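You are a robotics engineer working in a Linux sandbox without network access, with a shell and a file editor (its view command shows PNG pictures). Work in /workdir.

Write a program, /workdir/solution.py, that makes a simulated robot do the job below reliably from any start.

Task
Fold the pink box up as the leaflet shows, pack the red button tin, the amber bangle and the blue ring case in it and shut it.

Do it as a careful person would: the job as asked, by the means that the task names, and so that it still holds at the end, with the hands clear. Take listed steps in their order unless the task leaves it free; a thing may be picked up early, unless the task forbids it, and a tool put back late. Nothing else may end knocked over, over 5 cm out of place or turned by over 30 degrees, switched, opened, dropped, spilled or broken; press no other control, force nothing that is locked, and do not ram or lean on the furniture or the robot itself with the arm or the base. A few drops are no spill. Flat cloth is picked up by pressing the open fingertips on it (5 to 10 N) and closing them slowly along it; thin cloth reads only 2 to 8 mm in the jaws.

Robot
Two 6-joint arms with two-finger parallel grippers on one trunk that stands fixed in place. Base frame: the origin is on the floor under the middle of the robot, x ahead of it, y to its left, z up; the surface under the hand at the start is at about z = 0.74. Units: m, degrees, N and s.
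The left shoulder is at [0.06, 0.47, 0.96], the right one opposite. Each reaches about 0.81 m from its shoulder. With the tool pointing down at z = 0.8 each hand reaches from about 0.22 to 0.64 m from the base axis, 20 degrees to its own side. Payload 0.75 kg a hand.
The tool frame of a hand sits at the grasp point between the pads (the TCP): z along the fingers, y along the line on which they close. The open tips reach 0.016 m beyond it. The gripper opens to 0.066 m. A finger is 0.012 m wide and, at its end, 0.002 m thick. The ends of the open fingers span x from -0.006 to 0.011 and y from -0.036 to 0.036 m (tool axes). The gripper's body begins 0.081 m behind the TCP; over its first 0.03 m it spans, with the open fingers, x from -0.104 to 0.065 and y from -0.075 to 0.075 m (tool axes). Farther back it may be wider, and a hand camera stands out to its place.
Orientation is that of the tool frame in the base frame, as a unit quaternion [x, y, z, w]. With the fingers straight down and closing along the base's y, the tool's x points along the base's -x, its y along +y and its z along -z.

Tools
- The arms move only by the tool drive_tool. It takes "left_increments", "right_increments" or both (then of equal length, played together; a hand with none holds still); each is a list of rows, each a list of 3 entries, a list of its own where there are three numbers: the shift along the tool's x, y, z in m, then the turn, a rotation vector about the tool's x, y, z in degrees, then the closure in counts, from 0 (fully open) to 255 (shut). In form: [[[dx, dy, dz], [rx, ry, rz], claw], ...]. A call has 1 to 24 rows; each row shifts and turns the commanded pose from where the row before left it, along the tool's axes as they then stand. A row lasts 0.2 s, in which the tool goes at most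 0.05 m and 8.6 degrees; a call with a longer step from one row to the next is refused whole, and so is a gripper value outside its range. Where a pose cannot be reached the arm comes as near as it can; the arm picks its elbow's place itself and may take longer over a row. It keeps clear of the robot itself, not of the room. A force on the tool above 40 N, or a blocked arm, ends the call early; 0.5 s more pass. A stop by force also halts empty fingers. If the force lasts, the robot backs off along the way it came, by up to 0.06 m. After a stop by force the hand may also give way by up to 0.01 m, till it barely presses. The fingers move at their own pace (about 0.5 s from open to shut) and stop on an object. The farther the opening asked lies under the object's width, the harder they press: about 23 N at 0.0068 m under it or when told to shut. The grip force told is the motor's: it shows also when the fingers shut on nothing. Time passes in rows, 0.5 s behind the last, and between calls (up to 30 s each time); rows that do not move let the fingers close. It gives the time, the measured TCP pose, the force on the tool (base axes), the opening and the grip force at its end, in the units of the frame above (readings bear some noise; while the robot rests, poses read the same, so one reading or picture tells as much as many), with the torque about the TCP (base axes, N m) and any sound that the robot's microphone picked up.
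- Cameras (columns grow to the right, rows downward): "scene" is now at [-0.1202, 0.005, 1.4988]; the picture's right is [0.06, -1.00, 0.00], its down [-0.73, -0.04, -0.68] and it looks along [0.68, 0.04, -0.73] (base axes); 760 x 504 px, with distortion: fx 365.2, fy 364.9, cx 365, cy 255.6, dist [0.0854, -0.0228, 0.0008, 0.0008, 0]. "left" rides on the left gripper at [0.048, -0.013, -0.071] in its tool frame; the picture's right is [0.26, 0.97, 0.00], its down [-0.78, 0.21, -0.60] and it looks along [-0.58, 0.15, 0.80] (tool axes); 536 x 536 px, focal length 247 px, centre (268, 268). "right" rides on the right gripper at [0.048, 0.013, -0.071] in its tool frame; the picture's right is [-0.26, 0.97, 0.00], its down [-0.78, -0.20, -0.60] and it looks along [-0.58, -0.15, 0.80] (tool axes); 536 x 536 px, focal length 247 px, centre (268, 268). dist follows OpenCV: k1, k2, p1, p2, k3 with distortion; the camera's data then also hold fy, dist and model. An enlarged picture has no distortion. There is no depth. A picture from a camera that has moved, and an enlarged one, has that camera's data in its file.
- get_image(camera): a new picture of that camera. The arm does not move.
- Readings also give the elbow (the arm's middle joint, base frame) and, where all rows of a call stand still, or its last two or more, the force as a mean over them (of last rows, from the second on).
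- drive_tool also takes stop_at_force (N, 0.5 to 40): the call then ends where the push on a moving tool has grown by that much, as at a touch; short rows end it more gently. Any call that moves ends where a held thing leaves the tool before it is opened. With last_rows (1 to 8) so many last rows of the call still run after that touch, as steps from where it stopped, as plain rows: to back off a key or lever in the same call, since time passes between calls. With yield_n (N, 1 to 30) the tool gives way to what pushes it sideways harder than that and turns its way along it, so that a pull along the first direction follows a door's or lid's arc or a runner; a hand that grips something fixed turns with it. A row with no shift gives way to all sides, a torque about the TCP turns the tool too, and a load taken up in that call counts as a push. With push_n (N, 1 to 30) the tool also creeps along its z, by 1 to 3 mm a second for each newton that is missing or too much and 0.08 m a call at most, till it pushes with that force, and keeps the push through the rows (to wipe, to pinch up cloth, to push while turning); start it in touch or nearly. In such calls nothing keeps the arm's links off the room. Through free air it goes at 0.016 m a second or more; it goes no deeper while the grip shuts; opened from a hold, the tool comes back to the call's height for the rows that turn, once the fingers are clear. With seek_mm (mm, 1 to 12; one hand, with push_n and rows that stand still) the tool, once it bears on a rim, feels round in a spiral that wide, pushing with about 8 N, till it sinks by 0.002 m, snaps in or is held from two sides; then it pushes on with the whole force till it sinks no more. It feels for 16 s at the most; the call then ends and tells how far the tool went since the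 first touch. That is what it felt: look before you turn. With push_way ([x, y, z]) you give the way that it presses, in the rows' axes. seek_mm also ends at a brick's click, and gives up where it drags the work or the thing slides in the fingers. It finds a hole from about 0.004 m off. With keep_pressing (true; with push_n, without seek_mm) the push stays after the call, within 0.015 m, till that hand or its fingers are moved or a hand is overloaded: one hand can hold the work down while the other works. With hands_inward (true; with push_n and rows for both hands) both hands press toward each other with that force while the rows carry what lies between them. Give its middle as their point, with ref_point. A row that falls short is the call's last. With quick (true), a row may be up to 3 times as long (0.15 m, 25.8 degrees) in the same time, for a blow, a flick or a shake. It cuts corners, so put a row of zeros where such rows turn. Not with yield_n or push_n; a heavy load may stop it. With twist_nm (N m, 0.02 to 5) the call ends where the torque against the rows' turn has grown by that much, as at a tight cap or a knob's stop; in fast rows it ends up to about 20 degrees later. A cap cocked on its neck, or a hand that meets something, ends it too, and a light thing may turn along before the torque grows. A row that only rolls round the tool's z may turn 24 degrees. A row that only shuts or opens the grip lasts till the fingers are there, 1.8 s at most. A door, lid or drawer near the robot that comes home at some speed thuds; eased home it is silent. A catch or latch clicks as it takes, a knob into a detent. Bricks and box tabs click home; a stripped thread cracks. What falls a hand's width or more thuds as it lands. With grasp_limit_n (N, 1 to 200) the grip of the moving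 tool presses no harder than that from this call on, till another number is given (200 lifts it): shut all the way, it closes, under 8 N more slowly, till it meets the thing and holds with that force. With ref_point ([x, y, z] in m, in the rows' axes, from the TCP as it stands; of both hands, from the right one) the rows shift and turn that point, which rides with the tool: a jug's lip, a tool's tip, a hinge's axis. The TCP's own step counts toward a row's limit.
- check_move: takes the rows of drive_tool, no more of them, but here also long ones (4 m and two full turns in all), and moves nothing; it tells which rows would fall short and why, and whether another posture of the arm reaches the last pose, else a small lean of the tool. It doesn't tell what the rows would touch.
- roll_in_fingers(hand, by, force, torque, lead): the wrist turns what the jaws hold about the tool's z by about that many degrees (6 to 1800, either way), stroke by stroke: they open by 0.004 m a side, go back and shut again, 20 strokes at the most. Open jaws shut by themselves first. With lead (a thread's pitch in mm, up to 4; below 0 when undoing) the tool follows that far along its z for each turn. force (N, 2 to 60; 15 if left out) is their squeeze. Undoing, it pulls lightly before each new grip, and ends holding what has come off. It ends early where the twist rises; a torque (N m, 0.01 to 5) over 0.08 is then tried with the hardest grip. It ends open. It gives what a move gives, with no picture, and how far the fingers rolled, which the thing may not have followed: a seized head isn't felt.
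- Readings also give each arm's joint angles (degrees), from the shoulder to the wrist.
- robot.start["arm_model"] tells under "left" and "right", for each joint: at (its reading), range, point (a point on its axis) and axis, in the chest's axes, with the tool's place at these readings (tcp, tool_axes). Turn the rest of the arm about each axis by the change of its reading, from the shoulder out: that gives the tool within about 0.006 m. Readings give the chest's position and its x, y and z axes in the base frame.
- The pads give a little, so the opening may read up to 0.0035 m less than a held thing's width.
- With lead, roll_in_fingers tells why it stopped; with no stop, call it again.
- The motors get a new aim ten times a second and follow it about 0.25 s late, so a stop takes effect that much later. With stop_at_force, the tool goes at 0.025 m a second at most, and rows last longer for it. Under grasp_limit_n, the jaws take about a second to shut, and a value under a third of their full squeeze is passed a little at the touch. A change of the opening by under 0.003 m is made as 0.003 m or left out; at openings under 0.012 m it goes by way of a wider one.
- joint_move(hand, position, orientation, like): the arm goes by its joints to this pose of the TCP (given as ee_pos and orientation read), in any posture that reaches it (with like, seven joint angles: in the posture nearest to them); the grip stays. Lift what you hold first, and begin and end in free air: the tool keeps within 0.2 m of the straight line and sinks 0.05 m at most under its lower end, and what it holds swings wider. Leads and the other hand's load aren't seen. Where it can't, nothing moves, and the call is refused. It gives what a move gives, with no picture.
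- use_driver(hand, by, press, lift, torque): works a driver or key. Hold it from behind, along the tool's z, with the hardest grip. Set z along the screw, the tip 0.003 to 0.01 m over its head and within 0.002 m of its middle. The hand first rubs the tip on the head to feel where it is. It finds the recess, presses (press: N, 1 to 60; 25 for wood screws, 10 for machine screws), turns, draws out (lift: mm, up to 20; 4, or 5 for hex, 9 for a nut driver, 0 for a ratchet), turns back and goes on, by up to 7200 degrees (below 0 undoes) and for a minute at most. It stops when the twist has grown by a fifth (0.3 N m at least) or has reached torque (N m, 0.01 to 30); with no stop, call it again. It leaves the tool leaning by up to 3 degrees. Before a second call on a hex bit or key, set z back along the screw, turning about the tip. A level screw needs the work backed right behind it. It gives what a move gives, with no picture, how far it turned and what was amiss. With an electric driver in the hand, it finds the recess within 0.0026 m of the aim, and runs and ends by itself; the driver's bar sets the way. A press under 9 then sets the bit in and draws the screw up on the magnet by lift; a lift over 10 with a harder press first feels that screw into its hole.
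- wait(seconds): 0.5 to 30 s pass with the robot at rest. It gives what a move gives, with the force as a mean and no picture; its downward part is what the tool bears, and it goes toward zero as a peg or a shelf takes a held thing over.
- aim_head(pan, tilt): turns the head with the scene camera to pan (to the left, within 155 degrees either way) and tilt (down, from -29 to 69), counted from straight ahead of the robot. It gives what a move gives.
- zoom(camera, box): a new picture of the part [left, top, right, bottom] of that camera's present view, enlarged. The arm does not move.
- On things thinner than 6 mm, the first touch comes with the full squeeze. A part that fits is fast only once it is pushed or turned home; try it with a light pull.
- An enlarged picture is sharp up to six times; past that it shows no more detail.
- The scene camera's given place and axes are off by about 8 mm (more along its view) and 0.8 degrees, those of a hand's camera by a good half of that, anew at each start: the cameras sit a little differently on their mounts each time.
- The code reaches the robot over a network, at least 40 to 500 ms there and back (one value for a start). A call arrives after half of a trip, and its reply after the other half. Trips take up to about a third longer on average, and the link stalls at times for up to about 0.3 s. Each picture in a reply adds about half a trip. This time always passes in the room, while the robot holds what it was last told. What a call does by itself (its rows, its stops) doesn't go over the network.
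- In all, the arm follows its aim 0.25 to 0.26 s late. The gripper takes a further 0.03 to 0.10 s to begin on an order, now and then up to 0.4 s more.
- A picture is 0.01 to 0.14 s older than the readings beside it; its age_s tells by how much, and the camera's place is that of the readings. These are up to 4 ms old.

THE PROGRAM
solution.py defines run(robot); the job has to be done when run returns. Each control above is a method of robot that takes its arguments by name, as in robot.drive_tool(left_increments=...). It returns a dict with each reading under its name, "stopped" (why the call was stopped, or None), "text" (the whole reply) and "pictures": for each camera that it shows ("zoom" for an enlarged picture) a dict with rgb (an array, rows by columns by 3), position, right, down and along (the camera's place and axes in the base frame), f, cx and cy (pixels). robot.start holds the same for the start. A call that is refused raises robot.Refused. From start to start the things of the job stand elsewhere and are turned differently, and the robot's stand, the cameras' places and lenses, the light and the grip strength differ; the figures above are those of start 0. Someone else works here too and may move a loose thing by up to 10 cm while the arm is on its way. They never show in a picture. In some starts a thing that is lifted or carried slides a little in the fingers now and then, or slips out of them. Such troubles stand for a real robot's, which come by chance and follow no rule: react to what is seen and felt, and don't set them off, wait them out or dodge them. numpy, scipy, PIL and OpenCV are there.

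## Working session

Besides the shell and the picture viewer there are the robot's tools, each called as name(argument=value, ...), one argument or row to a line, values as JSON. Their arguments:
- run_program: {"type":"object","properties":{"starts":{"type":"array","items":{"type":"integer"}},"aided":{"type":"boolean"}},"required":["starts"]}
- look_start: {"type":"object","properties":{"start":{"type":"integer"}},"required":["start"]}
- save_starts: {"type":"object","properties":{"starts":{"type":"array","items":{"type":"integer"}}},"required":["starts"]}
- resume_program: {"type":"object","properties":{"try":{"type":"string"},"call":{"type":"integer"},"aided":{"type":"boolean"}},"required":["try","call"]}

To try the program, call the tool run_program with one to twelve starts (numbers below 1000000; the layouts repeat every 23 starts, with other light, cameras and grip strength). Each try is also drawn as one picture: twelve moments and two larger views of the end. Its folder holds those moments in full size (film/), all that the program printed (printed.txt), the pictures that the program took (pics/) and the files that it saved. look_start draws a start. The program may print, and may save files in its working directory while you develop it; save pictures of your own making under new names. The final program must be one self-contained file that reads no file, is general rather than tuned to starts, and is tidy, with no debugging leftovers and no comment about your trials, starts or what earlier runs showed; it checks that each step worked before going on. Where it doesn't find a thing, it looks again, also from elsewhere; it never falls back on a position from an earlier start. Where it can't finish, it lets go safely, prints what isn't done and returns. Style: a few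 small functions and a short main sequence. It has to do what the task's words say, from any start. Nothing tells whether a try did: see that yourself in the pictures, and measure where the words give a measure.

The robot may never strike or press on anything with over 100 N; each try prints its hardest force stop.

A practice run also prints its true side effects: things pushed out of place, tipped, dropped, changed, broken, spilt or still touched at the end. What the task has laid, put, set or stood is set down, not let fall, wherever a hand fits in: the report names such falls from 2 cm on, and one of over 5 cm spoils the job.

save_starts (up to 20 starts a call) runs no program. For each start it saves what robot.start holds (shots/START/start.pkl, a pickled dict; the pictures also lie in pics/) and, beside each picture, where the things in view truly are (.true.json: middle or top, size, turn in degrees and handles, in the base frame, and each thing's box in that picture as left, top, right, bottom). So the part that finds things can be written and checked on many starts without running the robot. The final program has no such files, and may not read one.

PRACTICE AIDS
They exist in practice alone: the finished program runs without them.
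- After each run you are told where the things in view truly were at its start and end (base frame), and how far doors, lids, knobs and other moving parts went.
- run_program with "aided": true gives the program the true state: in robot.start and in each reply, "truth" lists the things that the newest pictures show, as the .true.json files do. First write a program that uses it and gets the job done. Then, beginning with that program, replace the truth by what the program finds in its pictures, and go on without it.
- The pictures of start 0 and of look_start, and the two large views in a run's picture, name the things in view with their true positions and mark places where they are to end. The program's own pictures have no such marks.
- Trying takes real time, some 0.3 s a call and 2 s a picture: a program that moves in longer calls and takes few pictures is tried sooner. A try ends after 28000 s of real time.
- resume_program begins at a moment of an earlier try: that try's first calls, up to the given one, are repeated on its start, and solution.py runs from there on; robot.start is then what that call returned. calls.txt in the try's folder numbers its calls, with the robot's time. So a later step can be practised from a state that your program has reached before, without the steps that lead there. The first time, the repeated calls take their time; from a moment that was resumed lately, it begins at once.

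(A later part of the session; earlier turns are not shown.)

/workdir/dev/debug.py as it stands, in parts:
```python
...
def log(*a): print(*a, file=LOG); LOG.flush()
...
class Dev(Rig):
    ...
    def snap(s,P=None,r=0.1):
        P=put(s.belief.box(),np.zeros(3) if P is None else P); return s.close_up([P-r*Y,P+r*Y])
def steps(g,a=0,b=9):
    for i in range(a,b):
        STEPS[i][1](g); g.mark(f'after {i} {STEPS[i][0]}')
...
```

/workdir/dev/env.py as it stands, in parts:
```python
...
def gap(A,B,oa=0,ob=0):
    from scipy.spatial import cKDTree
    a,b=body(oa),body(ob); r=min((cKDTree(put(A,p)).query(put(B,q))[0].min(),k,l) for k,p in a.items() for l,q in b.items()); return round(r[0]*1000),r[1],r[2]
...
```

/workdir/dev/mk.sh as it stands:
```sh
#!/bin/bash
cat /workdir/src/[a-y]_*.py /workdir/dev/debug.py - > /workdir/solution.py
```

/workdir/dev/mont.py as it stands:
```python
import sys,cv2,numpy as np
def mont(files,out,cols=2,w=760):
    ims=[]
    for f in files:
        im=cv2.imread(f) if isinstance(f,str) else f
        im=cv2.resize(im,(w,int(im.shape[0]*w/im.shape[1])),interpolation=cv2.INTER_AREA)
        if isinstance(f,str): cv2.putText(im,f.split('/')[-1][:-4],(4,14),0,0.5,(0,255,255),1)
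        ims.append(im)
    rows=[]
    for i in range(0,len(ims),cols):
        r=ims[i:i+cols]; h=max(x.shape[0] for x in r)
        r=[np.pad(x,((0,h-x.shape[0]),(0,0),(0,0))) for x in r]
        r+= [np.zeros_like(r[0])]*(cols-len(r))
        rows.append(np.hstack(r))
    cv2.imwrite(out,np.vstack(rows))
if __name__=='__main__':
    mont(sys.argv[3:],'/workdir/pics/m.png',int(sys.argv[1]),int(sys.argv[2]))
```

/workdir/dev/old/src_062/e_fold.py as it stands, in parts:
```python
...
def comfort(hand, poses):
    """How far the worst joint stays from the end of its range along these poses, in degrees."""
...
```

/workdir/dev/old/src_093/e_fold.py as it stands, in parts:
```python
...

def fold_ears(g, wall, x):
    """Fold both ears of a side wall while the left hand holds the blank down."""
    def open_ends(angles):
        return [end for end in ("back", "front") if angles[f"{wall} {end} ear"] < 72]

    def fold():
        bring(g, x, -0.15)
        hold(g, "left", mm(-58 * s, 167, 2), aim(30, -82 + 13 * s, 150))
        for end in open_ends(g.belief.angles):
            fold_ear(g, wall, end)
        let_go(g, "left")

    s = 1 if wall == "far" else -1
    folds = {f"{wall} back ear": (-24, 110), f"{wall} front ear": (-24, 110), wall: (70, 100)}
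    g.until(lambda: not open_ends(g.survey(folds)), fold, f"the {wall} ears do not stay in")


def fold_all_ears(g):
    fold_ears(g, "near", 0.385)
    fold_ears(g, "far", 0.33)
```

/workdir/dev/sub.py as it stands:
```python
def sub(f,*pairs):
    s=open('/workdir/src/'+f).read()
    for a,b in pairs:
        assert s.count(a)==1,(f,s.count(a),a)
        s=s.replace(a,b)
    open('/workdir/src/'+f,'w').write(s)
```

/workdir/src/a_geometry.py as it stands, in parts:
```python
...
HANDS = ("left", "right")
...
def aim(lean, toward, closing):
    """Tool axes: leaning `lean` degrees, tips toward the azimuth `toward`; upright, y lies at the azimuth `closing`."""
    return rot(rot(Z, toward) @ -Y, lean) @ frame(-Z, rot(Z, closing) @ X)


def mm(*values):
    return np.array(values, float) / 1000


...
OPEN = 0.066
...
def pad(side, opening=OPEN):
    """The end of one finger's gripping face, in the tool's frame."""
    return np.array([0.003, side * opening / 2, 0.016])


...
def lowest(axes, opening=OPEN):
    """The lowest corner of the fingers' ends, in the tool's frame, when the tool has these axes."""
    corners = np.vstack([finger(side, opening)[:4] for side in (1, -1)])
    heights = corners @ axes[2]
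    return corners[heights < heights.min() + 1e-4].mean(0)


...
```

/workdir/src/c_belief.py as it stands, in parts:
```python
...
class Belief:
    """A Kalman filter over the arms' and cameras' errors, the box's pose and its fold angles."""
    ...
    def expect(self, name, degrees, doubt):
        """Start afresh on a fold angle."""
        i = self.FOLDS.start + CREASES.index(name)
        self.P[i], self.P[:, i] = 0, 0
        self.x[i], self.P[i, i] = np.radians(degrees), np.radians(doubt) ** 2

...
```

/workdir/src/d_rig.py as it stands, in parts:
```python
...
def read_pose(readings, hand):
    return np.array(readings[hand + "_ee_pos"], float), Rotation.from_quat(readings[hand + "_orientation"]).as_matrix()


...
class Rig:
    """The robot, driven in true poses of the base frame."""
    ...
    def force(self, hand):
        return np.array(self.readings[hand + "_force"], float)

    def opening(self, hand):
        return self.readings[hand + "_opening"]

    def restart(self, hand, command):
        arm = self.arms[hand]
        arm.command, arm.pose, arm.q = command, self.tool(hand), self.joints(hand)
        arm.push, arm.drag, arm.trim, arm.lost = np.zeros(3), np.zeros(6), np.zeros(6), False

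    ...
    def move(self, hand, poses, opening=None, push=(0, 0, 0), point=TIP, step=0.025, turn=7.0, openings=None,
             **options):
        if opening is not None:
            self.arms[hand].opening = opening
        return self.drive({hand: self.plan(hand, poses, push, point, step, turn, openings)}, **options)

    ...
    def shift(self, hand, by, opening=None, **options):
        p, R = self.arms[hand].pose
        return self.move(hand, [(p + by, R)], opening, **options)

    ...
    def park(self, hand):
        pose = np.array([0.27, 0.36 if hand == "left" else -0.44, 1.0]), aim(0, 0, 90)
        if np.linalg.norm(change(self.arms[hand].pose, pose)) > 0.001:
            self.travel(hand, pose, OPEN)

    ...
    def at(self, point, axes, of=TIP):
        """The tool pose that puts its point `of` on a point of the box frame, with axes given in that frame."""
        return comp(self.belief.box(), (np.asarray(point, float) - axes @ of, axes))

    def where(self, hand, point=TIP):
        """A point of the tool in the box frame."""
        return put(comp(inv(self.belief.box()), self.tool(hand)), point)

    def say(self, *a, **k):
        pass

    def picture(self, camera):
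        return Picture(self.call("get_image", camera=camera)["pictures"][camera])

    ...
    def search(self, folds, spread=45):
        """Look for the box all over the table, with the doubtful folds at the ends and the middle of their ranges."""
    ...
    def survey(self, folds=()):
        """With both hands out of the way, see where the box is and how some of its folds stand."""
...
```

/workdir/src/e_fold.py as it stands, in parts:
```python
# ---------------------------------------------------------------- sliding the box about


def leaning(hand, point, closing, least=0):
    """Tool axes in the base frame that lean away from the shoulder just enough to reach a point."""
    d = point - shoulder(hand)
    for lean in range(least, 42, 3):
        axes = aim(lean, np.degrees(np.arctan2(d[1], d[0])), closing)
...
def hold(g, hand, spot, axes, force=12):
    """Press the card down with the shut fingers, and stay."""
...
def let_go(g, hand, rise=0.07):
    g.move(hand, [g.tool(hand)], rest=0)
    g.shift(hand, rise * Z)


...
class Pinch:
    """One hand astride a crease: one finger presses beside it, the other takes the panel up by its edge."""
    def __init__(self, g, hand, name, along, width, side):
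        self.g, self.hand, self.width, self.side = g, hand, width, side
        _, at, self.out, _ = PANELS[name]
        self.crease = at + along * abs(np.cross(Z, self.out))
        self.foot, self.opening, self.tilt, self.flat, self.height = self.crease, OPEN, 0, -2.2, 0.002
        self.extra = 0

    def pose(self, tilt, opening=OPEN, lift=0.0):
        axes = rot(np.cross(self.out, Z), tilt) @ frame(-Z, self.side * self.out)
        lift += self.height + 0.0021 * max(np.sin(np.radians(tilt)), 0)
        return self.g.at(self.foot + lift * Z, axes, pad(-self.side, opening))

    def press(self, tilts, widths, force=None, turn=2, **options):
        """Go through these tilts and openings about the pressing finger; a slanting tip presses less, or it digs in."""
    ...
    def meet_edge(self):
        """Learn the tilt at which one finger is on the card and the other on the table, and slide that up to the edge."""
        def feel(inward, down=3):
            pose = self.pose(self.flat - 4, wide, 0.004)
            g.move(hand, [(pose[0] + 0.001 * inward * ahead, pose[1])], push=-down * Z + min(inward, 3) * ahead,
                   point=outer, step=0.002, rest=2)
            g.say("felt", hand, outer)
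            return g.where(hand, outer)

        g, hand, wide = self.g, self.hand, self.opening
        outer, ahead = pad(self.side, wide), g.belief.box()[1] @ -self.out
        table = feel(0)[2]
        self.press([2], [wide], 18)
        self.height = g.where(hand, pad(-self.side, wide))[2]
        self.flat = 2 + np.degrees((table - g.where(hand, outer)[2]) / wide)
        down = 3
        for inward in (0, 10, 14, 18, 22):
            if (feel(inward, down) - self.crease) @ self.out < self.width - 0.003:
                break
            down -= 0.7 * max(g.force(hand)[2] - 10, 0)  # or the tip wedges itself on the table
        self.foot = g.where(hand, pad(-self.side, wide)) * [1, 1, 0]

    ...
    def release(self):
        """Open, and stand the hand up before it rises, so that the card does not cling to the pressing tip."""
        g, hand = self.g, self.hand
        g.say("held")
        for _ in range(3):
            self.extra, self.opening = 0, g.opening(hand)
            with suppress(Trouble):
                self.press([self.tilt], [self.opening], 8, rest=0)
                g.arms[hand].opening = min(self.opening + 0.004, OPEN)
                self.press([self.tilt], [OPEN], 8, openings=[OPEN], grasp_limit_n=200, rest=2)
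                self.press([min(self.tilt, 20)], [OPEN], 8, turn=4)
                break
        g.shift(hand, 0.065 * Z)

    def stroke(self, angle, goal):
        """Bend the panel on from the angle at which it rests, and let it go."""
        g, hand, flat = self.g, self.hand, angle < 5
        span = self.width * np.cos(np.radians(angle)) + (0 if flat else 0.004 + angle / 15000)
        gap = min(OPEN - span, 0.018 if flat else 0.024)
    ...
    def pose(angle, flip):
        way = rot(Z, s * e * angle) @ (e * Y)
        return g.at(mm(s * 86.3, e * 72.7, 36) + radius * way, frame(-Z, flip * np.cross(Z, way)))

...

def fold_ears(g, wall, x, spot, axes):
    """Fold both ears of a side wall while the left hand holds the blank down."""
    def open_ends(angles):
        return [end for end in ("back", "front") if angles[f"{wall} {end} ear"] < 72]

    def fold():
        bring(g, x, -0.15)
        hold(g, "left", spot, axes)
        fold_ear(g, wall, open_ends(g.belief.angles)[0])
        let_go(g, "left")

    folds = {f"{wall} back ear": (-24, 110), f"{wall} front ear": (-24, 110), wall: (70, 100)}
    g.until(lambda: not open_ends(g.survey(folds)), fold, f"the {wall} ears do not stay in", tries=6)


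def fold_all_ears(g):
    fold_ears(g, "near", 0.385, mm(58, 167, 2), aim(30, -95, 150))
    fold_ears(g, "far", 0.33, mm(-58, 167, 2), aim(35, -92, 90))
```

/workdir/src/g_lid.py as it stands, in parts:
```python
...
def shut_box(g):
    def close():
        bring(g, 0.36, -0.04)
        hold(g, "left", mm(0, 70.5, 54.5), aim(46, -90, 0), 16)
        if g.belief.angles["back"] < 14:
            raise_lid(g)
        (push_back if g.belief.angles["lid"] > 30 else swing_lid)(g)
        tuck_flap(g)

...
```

```bash
cd /workdir && cat > dev/felt.py <<'E'
import re,glob,sys
rows=[]
for f in sorted(sum([glob.glob(a+'/log.txt') for a in sys.argv[1:]],[])):
    L=open(f).read().split('\n'); i=0
    while i<len(L):
        if ' felt ' in L[i]:
            seq=[]
            while ' felt ' in L[i]:
                m=re.search(r'r \[([^\]]*)\] F\[([^\]]*)\]',L[i]); seq.append(([float(x) for x in m[1].split()],[float(x) for x in m[2].split()])); i+=1
            j=i
            while j<len(L) and not(' measured ' in L[j]): j+=1
            res=re.search(r'<(\S+) -?\d+/(-?\d+)>',L[j]) if j<len(L) else None
            if res: rows.append((res[1],f[5:-8].replace('_start','/'),seq,int(res[2])))
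        else: i+=1
for name in ('far','near','nW','fW','flap'):
    print('##',name)
    for n,f,seq,res in rows:
        if n!=name: continue
        k=1 if n=='flap' else 0
        if f=='097/31' and n=='nW' and res==0 and 'skip' in globals(): continue
        if f=='097/31' and n=='nW': skip=1
        print(f'{f:7s} {res:3d} F0={seq[0][1][2]:3.0f} ',' '.join(f"[{abs(p[k]):.0f} {p[2]-seq[0][0][2]:+.1f} {F[k]:.0f}/{F[2]:.0f}]" for p,F in seq[1:]))
E
python3 dev/felt.py 'runs/09[457]_*'
```

```text
## far
094/10   11 F0=  4  [142 -0.2 -8/8] [134 -0.2 6/1]
094/7     9 F0=  3  [141 +0.2 -7/8] [132 +0.3 6/4]
094/8     8 F0=  3  [141 +0.4 -7/7] [133 +0.1 5/2]
094/9    25 F0=  2  [142 -0.1 -7/6] [133 -0.1 5/1]
095/23   15 F0=  6  [140 -0.1 -5/4] [130 +0.0 6/1]
095/25    7 F0=  8  [140 +0.3 -5/7] [124 +0.1 5/4]
095/26   28 F0=  4  [141 -0.1 -8/7] [131 -0.1 6/1]
095/27   10 F0=  6  [140 -0.3 -5/4] [129 +0.0 4/2]
095/29   11 F0=  3  [142 -0.4 -8/9] [133 +0.1 6/3]
097/26    0 F0=  2  [142 -1.7 -4/1] [126 -2.5 2/-1]
097/26   16 F0=  4  [140 -0.2 -6/7] [131 +0.1 7/2]
097/30   12 F0=  1  [141 -0.2 -8/8] [134 -0.3 6/3]
097/31   16 F0=  4  [142 -0.3 -6/6] [133 +0.0 6/1]
097/32    3 F0=  5  [142 -0.1 -9/10] [130 +0.2 1/-1]
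097/33    9 F0=  6  [140 +0.0 -6/6] [129 +0.2 6/3]
097/34    7 F0=  2  [140 +0.2 -6/6] [130 +0.2 6/2]
097/46   10 F0=  8  [142 -0.2 -5/5] [133 +0.0 6/2]
097/47   14 F0=  6  [142 -0.1 -5/6] [130 +0.1 5/3]
## near
094/10   24 F0=  4  [147 +0.1 1/3] [130 +0.0 -1/1]
094/7    23 F0=  7  [146 +0.0 1/4] [145 +0.1 -12/15] [125 +0.3 -1/2]
094/8    23 F0= 12  [144 +0.1 1/4] [134 +0.0 -5/7]
095/23   24 F0= 10  [146 +0.1 0/5] [143 -0.1 -14/16] [122 +2.3 -2/2]
095/24   24 F0= 12  [145 +0.2 2/1] [136 +0.1 -6/8] [129 +0.1 -4/4]
095/27   24 F0= 16  [144 -0.1 1/7] [139 +0.1 -10/13] [128 -0.1 -5/6]
095/29   24 F0=  9  [146 +0.1 0/6] [129 +0.0 -2/7]
097/30   20 F0=  1  [146 -0.3 1/4] [142 -0.2 -12/16] [124 +0.5 -1/1]
097/31   24 F0= 13  [145 +0.0 0/6] [140 +0.1 -7/8] [132 +0.0 -7/10]
097/32   23 F0=  2  [147 -4.6 2/-2] [142 -4.2 -9/-0] [142 -4.2 -12/4] [142 -4.3 -18/10] [142 -4.3 -19/10]
097/33   23 F0= 17  [144 +0.0 2/4] [142 -0.2 -11/16] [123 +0.7 -3/1]
097/34   24 F0= 10  [146 -0.4 1/3] [135 +0.1 -4/4]
097/46   24 F0= 10  [145 -0.1 1/5] [140 +0.2 -9/9] [132 -0.1 -6/8]
097/47   24 F0= 16  [143 +0.2 1/5] [141 +0.3 -14/15] [124 +0.2 -3/3]
## nW
094/10   28 F0=  9  [134 +0.0 1/8] [133 -0.1 -17/18] [113 +2.3 -1/-0]
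094/7    21 F0=  2  [136 -1.1 1/2] [120 -0.9 -3/1]
094/9     0 F0= 12  [133 +0.0 1/7] [131 +0.0 -16/22] [110 +4.4 -1/-1]
094/9     0 F0= 10  [132 +0.0 -0/8] [131 +0.0 -15/20] [110 +2.8 -2/-2]
094/9     3 F0= 10  [133 +0.0 2/6] [131 -0.1 -16/16] [113 +0.4 -1/1]
094/9    26 F0= 10  [133 +0.2 2/5] [132 +0.0 -14/18] [113 +1.9 -0/-0]
095/24   25 F0= 12  [134 -0.1 1/6] [119 +0.1 -1/1]
095/25    0 F0=  3  [133 -0.2 -1/9] [132 -0.2 -17/20] [111 +3.1 -1/-0]
095/27    7 F0= 14  [133 -0.3 -1/6] [116 +0.1 -1/0]
095/28    0 F0=  5  [134 +0.0 -0/8] [133 -0.2 -16/22] [112 +3.7 -1/-1]
095/28    0 F0=  9  [134 +0.3 -0/11] [132 +0.2 -16/21] [111 +3.4 -0/-1]
095/28    0 F0=  7  [134 -0.2 -0/8] [132 +0.0 -17/20] [111 +4.0 -2/-1]
095/28   29 F0=  6  [134 +0.0 -2/8] [132 +0.1 -14/15] [113 +0.4 -3/1]
095/29    0 F0=  4  [133 +0.0 -1/8] [132 -0.2 -19/24] [110 +4.3 -0/-1]
095/29    0 F0=  2  [134 -0.3 -1/9] [132 -0.2 -19/23] [109 +4.6 -1/-0]
095/29    0 F0=  7  [135 +0.1 -1/8] [133 +0.1 -17/24] [110 +4.2 -0/-1]
095/29    3 F0=  2  [135 -0.5 -1/6] [133 -0.4 -14/16] [114 +0.8 -1/1]
095/9     0 F0= 13  [133 +0.0 -0/8] [131 +0.2 -15/18] [112 +3.6 -1/-0]
097/26   23 F0=  6  [139 +0.1 2/-2] [124 +0.8 -2/0] [120 +0.3 -2/1]
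097/30    0 F0= 10  [134 -0.1 2/2] [133 +0.0 -14/17] [113 +3.2 -1/1]
097/31    0 F0=  9  [135 +0.0 0/6] [133 -0.3 -17/19] [113 +3.5 0/-1]
097/32   23 F0= 11  [135 -0.3 1/3] [123 -0.2 -3/4]
097/34   27 F0=  8  [134 -0.3 2/4] [122 +0.1 -3/3]
097/47    0 F0= 12  [132 -0.3 1/7] [130 -0.2 -16/15] [110 +0.1 -1/2]
097/47   27 F0= 10  [133 -0.2 1/4] [131 +0.0 -17/17] [113 +1.0 -1/2]
## fW
094/10    0 F0=  1  [129 -1.4 -5/2] [117 -1.0 5/1]
094/10    1 F0=  1  [131 -1.5 -3/2] [122 -1.5 5/2]
094/10   14 F0=  1  [130 -0.7 -6/9] [120 -0.2 6/2]
094/7     9 F0=  4  [129 +0.4 -3/1] [117 +0.0 5/0]
094/8     1 F0=  1  [130 -1.2 -3/1] [113 -1.3 2/-1]
094/8     6 F0=  4  [129 +0.1 -5/8] [120 +0.1 5/2]
094/9    12 F0=  7  [131 +0.0 -7/8] [123 +0.2 7/3]
095/23    1 F0=  3  [129 +0.1 -6/6] [120 +0.2 6/3]
095/23   12 F0=  2  [130 +0.2 -8/10] [121 +0.3 7/3]
095/24    6 F0=  7  [130 -0.1 -6/7] [120 +0.1 6/3]
095/25   11 F0=  6  [128 -0.3 -5/6] [118 -0.2 5/1]
095/27    9 F0=  6  [129 +0.0 -4/3] [118 +0.2 4/2]
095/28   15 F0=  4  [130 -0.4 -5/8] [120 -0.1 6/3]
095/29   11 F0=  2  [128 -0.2 -7/8] [119 +0.0 6/2]
095/9    12 F0=  3  [129 -0.1 -7/6] [120 +0.1 6/2]
097/26   18 F0=  3  [126 -0.1 -6/8] [117 +0.2 6/4]
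097/30    8 F0=  8  [130 +0.1 -6/6] [121 +0.0 7/3]
097/33    6 F0=  2  [132 -0.3 -6/7] [125 -0.1 7/3] [120 +0.1 6/3]
097/34    5 F0=  3  [129 -0.2 -6/6] [120 -0.3 6/3]
097/46    9 F0=  4  [130 -0.4 -5/6] [120 +0.1 5/2]
097/47   12 F0= 12  [129 +0.1 -4/6] [120 +0.1 6/3]
## flap
094/7    18 F0=  9  [321 +0.0 0/4] [316 +0.1 -10/13] [301 +0.1 -2/0]
094/9    27 F0=  8  [322 +0.1 0/5] [320 +0.2 -14/16] [302 +1.6 -2/1]
095/23   28 F0= 15  [322 +0.2 1/5] [321 +0.2 -15/16] [300 +1.8 -1/1]
095/27   23 F0= 11  [320 +0.0 -1/4] [308 +0.2 -4/5]
097/30   24 F0=  9  [321 -0.2 0/7] [315 +0.4 -9/11] [303 +0.0 -1/1]
097/33   27 F0=  2  [322 -0.3 0/4] [318 -0.1 -14/15] [303 +0.4 -1/0]
097/34   25 F0=  4  [322 -0.2 1/4] [309 +0.0 -3/5]
```

```bash
cd /workdir && sed -n 492,502p runs/097_start32/calls.txt; ls runs/097_start32/*.pkl | grep state; ls runs/097_start32/film | head -20
```

```text
492 1139.9 s drive_tool
493 1141.5 s drive_tool
494 1143.2 s drive_tool
495 1149.9 s wait
496 1150.9 s drive_tool
497 1153.2 s drive_tool
498 1155.5 s drive_tool
499 1157.0 s drive_tool
500 1162.5 s drive_tool
501 1162.7 s zoom
502 1163.3 s zoom
runs/097_start32/state_22.pkl
runs/097_start32/state_294.pkl
runs/097_start32/state_377.pkl
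runs/097_start32/state_400.pkl
runs/097_start32/state_422.pkl
runs/097_start32/state_466.pkl
runs/097_start32/state_49.pkl
runs/097_start32/state_545.pkl
runs/097_start32/state_91.pkl
00_0s.png
01_37s.png
02_88s.png
03_132s.png
04_191s.png
05_269s.png
06_421s.png
07_582s.png
08_724s.png
09_853s.png
10_1055s.png
11_1221s.png
```

```bash
cd /workdir && cp runs/097_start32/state_466.pkl dev/state.pkl && cat > dev/cling.py <<'E'
def prep(g):
    g.belief.x[Belief.BOX]=[0.394,-0.014,0]
    g.belief.expect('near wing',23,3)
    for h in HANDS: g.restart(h,read_pose(g.readings,h))
    g.arms['right'].opening=OPEN
    p=Pinch(g,'right','near wing',-0.214,0.0443,1); p.tilt=20; p.opening=g.opening('right'); p.foot=g.where('right',pad(-1,p.opening))*[1,1,0]
    return p
def show(g,tag,cam=True):
    if cam: g.picture('right')
    g.snap(mm(-30,-190,10),0.14); g.say(tag,'right',pad(-1,g.opening('right')))
E
(cat dev/cling.py; cat <<'E'
def main(g):
    p=prep(g); show(g,'stood')
    g.shift('right',0.025*Z,rest=2); show(g,'rose')
    for tilt in (0,-8):
        p.press([20],[OPEN],4,step=0.006); p.press([tilt],[OPEN],4,turn=4); show(g,f'tilt{tilt}',False)
        g.shift('right',0.025*Z,rest=2); show(g,'rose')
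E
) | dev/mk.sh
```

```text
(no output)
```

resume_program(
  try="097_start32",
  call=498,
  aided=true,
)

```text
start 32: the program ran to its end; ended at 1171 s after 17 calls; force stops 0; side effects: none; picture: runs/098_start32/film.png
truly, at the start (base frame, m): pink box middle [0.479, -0.169, 0.741], turned -150.0 degrees; red button tin middle [0.591, 0.023, 0.749], turned 149.0 degrees; pink box inside top [0.48, -0.17, 0.742], turned -150.0 degrees; amber bangle middle [0.391, 0.116, 0.749], turned 139.0 degrees; blue ring case middle [0.587, 0.188, 0.752], turned 14.0 degrees; pink box inner wall middle [0.399, -0.031, 0.741], turned to -0.0 degrees (shut 90.0, open 0.0); pink box right front ear middle [0.331, -0.138, 0.741], turned to -0.0 degrees (shut 90.0, open 0.0); pink box wall top middle [0.413, -0.056, 0.741], turned to -0.0 degrees (shut 90.0, open 0.0); pink box front wall middle [0.428, -0.081, 0.741], turned to -0.0 degrees (shut 90.0, open 0.0); pink box right side middle [0.382, -0.226, 0.741], turned to -0.0 degrees (shut 90.0, open 0.0); pink box left front ear middle [0.525, -0.024, 0.741], turned to -0.0 degrees (shut 90.0, open 0.0); small folded orange t-shirt middle [0.44, 0.385, 0.771], turned -89.0 degrees; pink box right back ear middle [0.434, -0.313, 0.741], turned to 0.0 degrees (shut 90.0, open 0.0); small folded blue t-shirt middle [0.443, 0.39, 0.75], turned -91.0 degrees; pink box back wall middle [0.531, -0.257, 0.741], turned to -0.0 degrees (shut 90.0, open 0.0); pink box left side middle [0.577, -0.112, 0.741], turned to -0.0 degrees (shut 90.0, open 0.0)
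truly, at the end (base frame, m): pink box middle [0.404, -0.015, 0.741], turned -180.0 degrees; red button tin middle [0.491, 0.236, 0.749], turned -121.0 degrees; pink box inside top [0.404, -0.016, 0.743], turned -180.0 degrees; amber bangle middle [0.39, 0.19, 0.749], turned 140.0 degrees; blue ring case middle [0.587, 0.188, 0.752], turned 14.0 degrees; pink box right lid wing middle [0.303, -0.218, 0.749], turned to 23.6 degrees (shut 90.0, open 0.0); pink box lid middle [0.404, -0.214, 0.741], turned to 0.1 degrees (shut 90.0, open 0.0); pink box lid flap middle [0.404, -0.307, 0.741], turned to 0.1 degrees (shut 90.0, open 0.0); pink box right back ear middle [0.346, -0.09, 0.768], turned to 85.0 degrees (shut 90.0, open 0.0); pink box back wall middle [0.404, -0.117, 0.741], turned to -0.1 degrees (shut 90.0, open 0.0); pink box right side middle [0.317, -0.015, 0.768], turned to 89.3 degrees (shut 90.0, open 0.0); pink box left lid wing middle [0.507, -0.217, 0.741], turned to 0.0 degrees (shut 90.0, open 0.0); pink box left back ear middle [0.462, -0.089, 0.768], turned to 86.3 degrees (shut 90.0, open 0.0); small folded orange t-shirt middle [0.44, 0.385, 0.771], turned -89.0 degrees; pink box right front ear middle [0.346, 0.058, 0.768], turned to 89.6 degrees (shut 90.0, open 0.0); pink box left side middle [0.49, -0.014, 0.768], turned to 89.4 degrees (shut 90.0, open 0.0)
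truly, parts that move: pink box inner wall turns from 90 (shut) to 0 (open) degrees: -0 at the start, -0 to 103.5 on the way, 96.4 at the end; pink box right front ear turns from 90 (shut) to 0 (open) degrees: -0 at the start, -30.2 to 149.7 on the way, 89.6 at the end; pink box wall top turns from 90 (shut) to 0 (open) degrees: -0 at the start, -0.1 to 98.5 on the way, 82.7 at the end; pink box front wall turns from 90 (shut) to 0 (open) degrees: -0 at the start, -2 to 90.5 on the way, 89.5 at the end; pink box right side turns from 90 (shut) to 0 (open) degrees: -0 at the start, -0 to 149.1 on the way, 89.3 at the end; pink box left front ear turns from 90 (shut) to 0 (open) degrees: -0 at the start, -26.2 to 148.7 on the way, 89.6 at the end; pink box right back ear turns from 90 (shut) to 0 (open) degrees: 0 at the start, -30.1 to 149.8 on the way, 85 at the end; pink box back wall turns from 90 (shut) to 0 (open) degrees: -0 at the start, -1.9 to 2.7 on the way, -0.1 at the end
```

```bash
cd /workdir; cat runs/098_start32/log.txt | cut -c1-140; python3 dev/mont.py 4 400 $(ls runs/098_start32/pics/*.png | head -8)
```

```text
468 stood   r [ -79.7 -219.1    2.5] F[1. 1. 7.] op65/0 nW=26 box[-6 -1 38]1 26
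471 rose    r [ -78.5 -220.2   26.9] F[-0. -0. -2.] op66/0 lid=-4.3 box[-5 -3 69]1 42
474 tilt0   r [ -74.8 -218.4    2.7] F[ 2.  2. -1.] op66/0 nW=24 box[ 9 -1  1]0 
477 rose    r [ -74.1 -217.1   28.6] F[-0. -0. -2.] op66/0  box[ 9 -1  1]0 
480 tilt-8  r [ -73.8 -219.    10. ] F[-7. -5. 26.] op66/0  box[10 -1  1]0 
483 rose    r [ -70.5 -218.7   30.2] F[ 1.  0. -2.] op66/0  box[10 -1  1]0 
== mark end call 483 t 1170.9
```

View /workdir/pics/m.png

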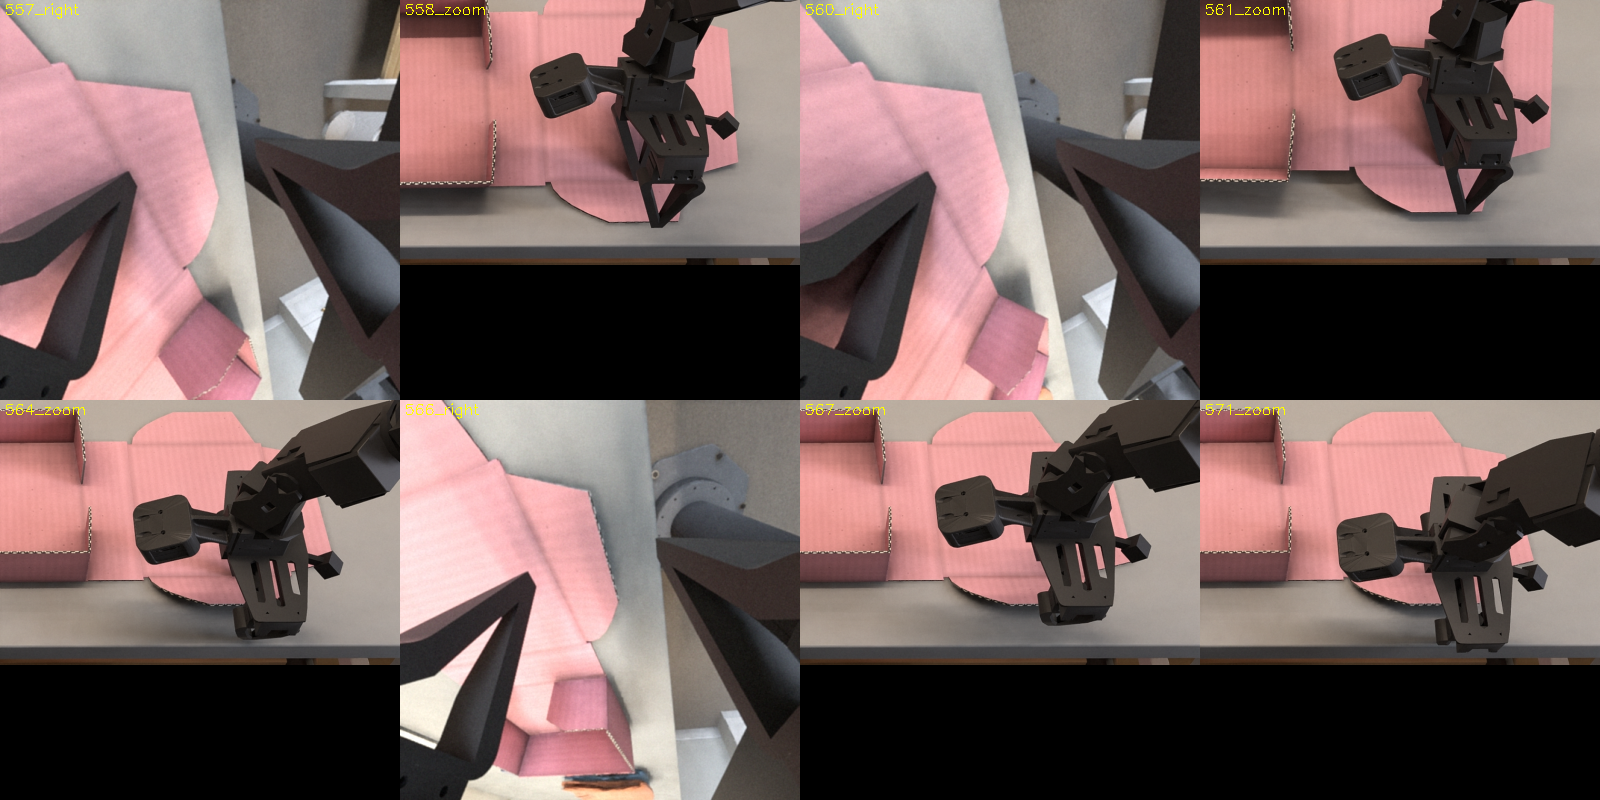

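```bash
cd /workdir && python3 - <<'E'
exec(open('dev/sub.py').read())
sub('e_fold.py',
('''# ---------------------------------------------------------------- sliding the box about

''','''# ---------------------------------------------------------------- sliding the box about

# Where, and with what axes, the left hand holds the box down while the right one works on a side wall or on the lid.
BACKING = {"near": (mm(58, 167, 2), aim(30, -95, 150)), "far": (mm(-58, 167, 2), aim(35, -92, 90)),
           "lid": (mm(0, 70.5, 54.5), aim(46, -90, 0))}

'''),
('''        self.g, self.hand, self.width, self.side = g, hand, width, side
''','''        self.g, self.hand, self.width, self.side = g, hand, width, side
        self.backing = BACKING.get(name, BACKING["lid"])
'''),
('''        table = feel(0)[2]
''','''        table = feel(0, 6)[2]
'''),
('''        def feel(inward, down=3):''','''        def feel(inward, down):'''),
('''        down = 3
        for inward in (0, 10, 14, 18, 22):
            if (feel(inward, down) - self.crease) @ self.out < self.width - 0.003:
                break
            down -= 0.7 * max(g.force(hand)[2] - 10, 0)  # or the tip wedges itself on the table
''','''        inward, down = 0, 3
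        for _ in range(10):
            if (feel(inward, down) - self.crease) @ self.out < self.width - 0.003 or inward > 20:
                break
            if inward and g.force(hand)[2] > 9:  # the tip has wedged itself on the table
                down -= 0.12 * g.force(hand)[2] - 0.6
            else:
                inward = max(inward + 4, 10)
'''),
('''        """Open, and stand the hand up before it rises, so that the card does not cling to the pressing tip."""
        g, hand = self.g, self.hand
        g.say("held")
''','''        """Open and stand the hand up before it rises; card may cling to a slanting tip, so the box is held down."""
        g, hand, slanting = self.g, self.hand, self.tilt > 25
        if slanting:
            with suppress(Trouble):
                hold(g, "left", *self.backing)
        g.say("held")
'''),
('''        g.shift(hand, 0.065 * Z)

''','''        g.shift(hand, 0.065 * Z)
        if slanting:
            g.park(hand)
            let_go(g, "left")

'''),
('''def fold_ears(g, wall, x, spot, axes):''','''def fold_ears(g, wall, x):'''),
('''        hold(g, "left", spot, axes)
        fold_ear''','''        hold(g, "left", *BACKING[wall])
        fold_ear'''),
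('''    fold_ears(g, "near", 0.385, mm(58, 167, 2), aim(30, -95, 150))
    fold_ears(g, "far", 0.33, mm(-58, 167, 2), aim(35, -92, 90))''','''    fold_ears(g, "near", 0.385)
    fold_ears(g, "far", 0.33)'''))
sub('g_lid.py',('''hold(g, "left", mm(0, 70.5, 54.5), aim(46, -90, 0), 16)''','''hold(g, "left", *BACKING["lid"], 16)'''))
E
cat > dev/t21.py <<'E'
exec(open('/workdir/dev/env.py').read())
g=Rig.__new__(Rig); g.belief=Belief()
for name,place,along,w,side in (('far',(0.34,-0.15),-0.02,0.052,-1),('near',(0.39,-0.15),-0.02,0.052,1),('near wing',(0.395,-0.01),-0.214,0.0443,1),('far wing',(0.35,-0.01),-0.214,0.0443,-1),('flap',(0.35,-0.01),0,0.0443,-1)):
    g.belief.x[Belief.BOX]=[*place,0]; p=Pinch(g,'right',name,along,w,side); p.foot=p.crease-0.02*p.out
    spot,axes=p.backing; L=g.at(spot,axes,lowest(axes,0))
    print(name,[gap(p.pose(t,o),L,o,0) for t,o in((46,0.01),(46,OPEN),(20,OPEN))],round(comfort('left',[L,(L[0]+0.1*Z,L[1])])))
E
python3 dev/t21.py
(cat dev/cling.py; cat <<'E'
def main(g):
    p=prep(g); p.tilt=46; g.arms['right'].opening=g.opening('right'); p.press([46],[p.opening],rest=1); show(g,'start',False)
    pr=p.press
    def press(*a,**k): pr(*a,**k); show(g,'press',False)
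    p.press=press
    sh=g.shift
    def shift(*a,**k): sh(*a,**k); show(g,'shift',False)
    g.shift=shift
    p.release(); g.survey({'near wing':(0,110)})
E
) | dev/mk.sh
```

```text
far [(53, 'd405', 'rail'), (53, 'd405', 'rail'), (73, 'd405', 'rail')] 11
near [(40, 'd405', 'cube'), (44, 'd405', 'cube'), (79, 'd405', 'cube')] 17
near wing [(160, 'd405', 'fing'), (161, 'd405', 'fing'), (168, 'd405', 'd405')] 26
far wing [(160, 'd405', 'fing'), (161, 'd405', 'fing'), (168, 'd405', 'd405')] 23
flap [(140, 'wrist', 'd405'), (148, 'wrist', 'd405'), (232, 'rail', 'fing')] 23
```

resume_program(
  try="097_start32",
  call=495,
  aided=true,
)

```text
start 32: the program crashed; ended at 1182 s after 18 calls; force stops 0; side effects: none; picture: runs/099_start32/film.png
truly, at the start (base frame, m): pink box middle [0.479, -0.169, 0.741], turned -150.0 degrees; red button tin middle [0.591, 0.023, 0.749], turned 149.0 degrees; pink box inside top [0.48, -0.17, 0.742], turned -150.0 degrees; amber bangle middle [0.391, 0.116, 0.749], turned 139.0 degrees; blue ring case middle [0.587, 0.188, 0.752], turned 14.0 degrees; pink box inner wall middle [0.399, -0.031, 0.741], turned to -0.0 degrees (shut 90.0, open 0.0); pink box right front ear middle [0.331, -0.138, 0.741], turned to -0.0 degrees (shut 90.0, open 0.0); pink box wall top middle [0.413, -0.056, 0.741], turned to -0.0 degrees (shut 90.0, open 0.0); pink box front wall middle [0.428, -0.081, 0.741], turned to -0.0 degrees (shut 90.0, open 0.0); pink box right side middle [0.382, -0.226, 0.741], turned to -0.0 degrees (shut 90.0, open 0.0); pink box left front ear middle [0.525, -0.024, 0.741], turned to -0.0 degrees (shut 90.0, open 0.0); small folded orange t-shirt middle [0.44, 0.385, 0.771],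 turned -89.0 degrees; pink box right back ear middle [0.434, -0.313, 0.741], turned to 0.0 degrees (shut 90.0, open 0.0); small folded blue t-shirt middle [0.443, 0.39, 0.75], turned -91.0 degrees; pink box back wall middle [0.531, -0.257, 0.741], turned to -0.0 degrees (shut 90.0, open 0.0); pink box left side middle [0.577, -0.112, 0.741], turned to -0.0 degrees (shut 90.0, open 0.0)
truly, at the end (base frame, m): pink box middle [0.399, -0.014, 0.741], turned -179.0 degrees; red button tin middle [0.491, 0.236, 0.749], turned -121.0 degrees; pink box inside top [0.399, -0.016, 0.742], turned -179.0 degrees; amber bangle middle [0.39, 0.19, 0.749], turned 140.0 degrees; blue ring case middle [0.587, 0.188, 0.752], turned 14.0 degrees; small folded orange t-shirt middle [0.44, 0.385, 0.771], turned -89.0 degrees; small folded blue t-shirt middle [0.443, 0.39, 0.75], turned -91.0 degrees; pink box lid flap middle [0.407, -0.307, 0.741], turned to 0.1 degrees (shut 90.0, open 0.0); pink box right lid wing middle [0.304, -0.22, 0.75], turned to 24.1 degrees (shut 90.0, open 0.0); pink box lid middle [0.404, -0.214, 0.741], turned to -0.0 degrees (shut 90.0, open 0.0); pink box wall top middle [0.397, 0.059, 0.794], turned to 82.8 degrees (shut 90.0, open 0.0); pink box right front ear middle [0.34, 0.057, 0.768], turned to 89.6 degrees (shut 90.0, open 0.0); pink box front wall middle [0.397, 0.061, 0.768], turned to 89.5 degrees (shut 90.0, open 0.0); pink box inner wall middle [0.397, 0.055, 0.769], turned to 96.4 degrees (shut 90.0, open 0.0); pink box left lid wing middle [0.507, -0.215, 0.741], turned to 0.1 degrees (shut 90.0, open 0.0); pink box right back ear middle [0.343, -0.091, 0.768], turned to 85.0 degrees (shut 90.0, open 0.0)
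truly, parts that move: pink box inner wall turns from 90 (shut) to 0 (open) degrees: -0 at the start, -0 to 103.5 on the way, 96.4 at the end; pink box right front ear turns from 90 (shut) to 0 (open) degrees: -0 at the start, -30.2 to 149.7 on the way, 89.6 at the end; pink box wall top turns from 90 (shut) to 0 (open) degrees: -0 at the start, -0.1 to 98.5 on the way, 82.8 at the end; pink box front wall turns from 90 (shut) to 0 (open) degrees: -0 at the start, -2 to 90.5 on the way, 89.5 at the end; pink box right side turns from 90 (shut) to 0 (open) degrees: -0 at the start, -0 to 149.1 on the way, 89.3 at the end; pink box left front ear turns from 90 (shut) to 0 (open) degrees: -0 at the start, -26.2 to 148.7 on the way, 89.6 at the end; pink box right back ear turns from 90 (shut) to 0 (open) degrees: 0 at the start, -30.1 to 149.8 on the way, 85 at the end; pink box back wall turns from 90 (shut) to 0 (open) degrees: -0 at the start, -0.6 to 2.7 on the way, 0 at the end
Traceback (most recent call last):
  File "solution.py", line 1700, in run
    g.mark('end')
    ~~~~~~^^^^^^^
  File "solution.py", line 1674, in mark
    pickle.dump(st,open(f'state_{s.n}.pkl','wb')); log('== mark',name,'call',s.n,'t',s.readings['time_s'])
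    ~~~~~~~~~~~^^^^^^^^^^^^^^^^^^^^^^^^^^^^^^^^^^
AttributeError: Can't get local object 'main.<locals>.shift'
```

```bash
cd /workdir && cat runs/099_start32/log.txt | cut -c1-140
```

```text
468 start   r [ -76.5 -218.2    2.6] F[-9. -2. 34.] op35/0 nW=24 box[ 3 -1  1]1 
470 hold    l [ 0.3 72.1 53.2] F[ 0. -1.  7.] op0/16  box[3 0 1]1 
470 held     box[3 0 1]1 
472 press   r [ -76.  -218.     2.4] F[-11.  -7.  27.] op36/0  box[3 0 1]1 
474 press   r [ -74.2 -217.9    2.7] F[ 1. -0.  6.] op64/0  box[4 0 1]1 
476 press   r [ -73.  -217.9    2.2] F[-6. -2. 14.] op63/0  box[4 1 1]1 
478 shift   r [ -68.3 -218.7   62.5] F[ 1.  1. -2.] op66/0  box[5 1 1]2 
482 shift   r [-125.3 -462.2  235.7] F[ 0.  0. -2.] op66/0  box[5 0 1]1 
484 measured 434 0.97 0.000 <nW 27/24> at[396 -13   2]  box[ 3 -1  1]-1 
```

```bash
cd /workdir && (cat dev/cling.py; cat <<'E'
def main(g):
    p=prep(g); show(g,'start',False)
    hold(g,'left',*BACKING['lid'])
    for t in (38,30,20):
        g.move('right',[p.pose(t)],point=pad(-1),turn=4); show(g,f'stood{t}',False)
    g.shift('right',0.03*Z); show(g,'rose',False)
    g.shift('right',0.035*Z); show(g,'rose',False)
    g.park('right'); let_go(g,'left'); g.survey({'near wing':(0,110)})
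E
) | dev/mk.sh
```

```text
(no output)
```

resume_program(
  try="097_start32",
  call=497,
  aided=true,
)

```text
start 32: the program ran to its end; ended at 1182 s after 18 calls; force stops 0; side effects: none; picture: runs/100_start32/film.png
truly, at the start (base frame, m): pink box middle [0.479, -0.169, 0.741], turned -150.0 degrees; red button tin middle [0.591, 0.023, 0.749], turned 149.0 degrees; pink box inside top [0.48, -0.17, 0.742], turned -150.0 degrees; amber bangle middle [0.391, 0.116, 0.749], turned 139.0 degrees; blue ring case middle [0.587, 0.188, 0.752], turned 14.0 degrees; pink box inner wall middle [0.399, -0.031, 0.741], turned to -0.0 degrees (shut 90.0, open 0.0); pink box right front ear middle [0.331, -0.138, 0.741], turned to -0.0 degrees (shut 90.0, open 0.0); pink box wall top middle [0.413, -0.056, 0.741], turned to -0.0 degrees (shut 90.0, open 0.0); pink box front wall middle [0.428, -0.081, 0.741], turned to -0.0 degrees (shut 90.0, open 0.0); pink box right side middle [0.382, -0.226, 0.741], turned to -0.0 degrees (shut 90.0, open 0.0); pink box left front ear middle [0.525, -0.024, 0.741], turned to -0.0 degrees (shut 90.0, open 0.0); small folded orange t-shirt middle [0.44, 0.385, 0.771], turned -89.0 degrees; pink box right back ear middle [0.434, -0.313, 0.741], turned to 0.0 degrees (shut 90.0, open 0.0); small folded blue t-shirt middle [0.443, 0.39, 0.75], turned -91.0 degrees; pink box back wall middle [0.531, -0.257, 0.741], turned to -0.0 degrees (shut 90.0, open 0.0); pink box left side middle [0.577, -0.112, 0.741], turned to -0.0 degrees (shut 90.0, open 0.0)
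truly, at the end (base frame, m): pink box middle [0.394, -0.014, 0.741], turned -179.0 degrees; red button tin middle [0.491, 0.236, 0.749], turned -121.0 degrees; pink box inside top [0.394, -0.016, 0.743], turned -179.0 degrees; amber bangle middle [0.39, 0.19, 0.749], turned 140.0 degrees; blue ring case middle [0.587, 0.188, 0.752], turned 14.0 degrees; small folded orange t-shirt middle [0.44, 0.385, 0.771], turned -89.0 degrees; small folded blue t-shirt middle [0.443, 0.39, 0.75], turned -91.0 degrees; pink box lid flap middle [0.401, -0.307, 0.741], turned to 0.1 degrees (shut 90.0, open 0.0); pink box right lid wing middle [0.298, -0.219, 0.749], turned to 21.9 degrees (shut 90.0, open 0.0); pink box lid middle [0.399, -0.213, 0.741], turned to -0.0 degrees (shut 90.0, open 0.0); pink box wall top middle [0.393, 0.059, 0.794], turned to 82.7 degrees (shut 90.0, open 0.0); pink box right front ear middle [0.335, 0.057, 0.768], turned to 89.6 degrees (shut 90.0, open 0.0); pink box front wall middle [0.393, 0.062, 0.768], turned to 89.5 degrees (shut 90.0, open 0.0); pink box inner wall middle [0.393, 0.056, 0.769], turned to 96.4 degrees (shut 90.0, open 0.0); pink box left lid wing middle [0.502, -0.215, 0.741], turned to 0.1 degrees (shut 90.0, open 0.0); pink box right back ear middle [0.338, -0.091, 0.768], turned to 85.0 degrees (shut 90.0, open 0.0)
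truly, parts that move: pink box inner wall turns from 90 (shut) to 0 (open) degrees: -0 at the start, -0 to 96.4 on the way, 96.4 at the end; pink box right front ear turns from 90 (shut) to 0 (open) degrees: -0 at the start, -0 to 89.6 on the way, 89.6 at the end; pink box wall top turns from 90 (shut) to 0 (open) degrees: -0 at the start, -0 to 82.7 on the way, 82.7 at the end; pink box front wall turns from 90 (shut) to 0 (open) degrees: -0 at the start, -0 to 89.6 on the way, 89.5 at the end; pink box right side turns from 90 (shut) to 0 (open) degrees: -0 at the start, -0 to 89.3 on the way, 89.3 at the end; pink box left front ear turns from 90 (shut) to 0 (open) degrees: -0 at the start, -0 to -0 on the way, -0 at the end; pink box right back ear turns from 90 (shut) to 0 (open) degrees: 0 at the start, 0 to 85 on the way, 85 at the end; pink box back wall turns from 90 (shut) to 0 (open) degrees: -0 at the start, -0.1 to -0 on the way, -0 at the end
```

```bash
cd /workdir && cat runs/100_start32/log.txt | cut -c1-140
```

```text
467 start   r [ -78.3 -218.8    2.6] F[3. 2. 6.] op65/0 nW=24 box[ 2 -1  9]1 5
469 hold    l [ 0.  72.3 53.7] F[ 0. -1.  6.] op0/17 nW=22 box[0 0 1]1 
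471 stood38 r [ -77.4 -218.     4.7] F[ 3.  2. -2.] op66/0  box[0 0 1]1 
473 stood30 r [ -76.7 -218.9    4.4] F[ 3.  2. -2.] op66/0  box[0 0 1]1 
475 stood20 r [ -76.9 -219.2    5.3] F[ 3.  1. -2.] op66/0  box[0 0 1]1 
477 rose    r [ -76.6 -219.5   35.2] F[-0.  1. -2.] op66/0  box[0 0 1]1 
479 rose    r [ -77.  -219.3   68.3] F[ 0. -1. -2.] op66/0  box[0 0 1]1 
484 measured 435 0.97 0.000 <nW 23/22> at[392 -13   1]  box[ 2 -1  1]-0 
== mark end call 484 t 1182.0
```

```bash
cd /workdir && dev/mk.sh <<'E'
def main(g): steps(g)
E
```

```text
(no output)
```

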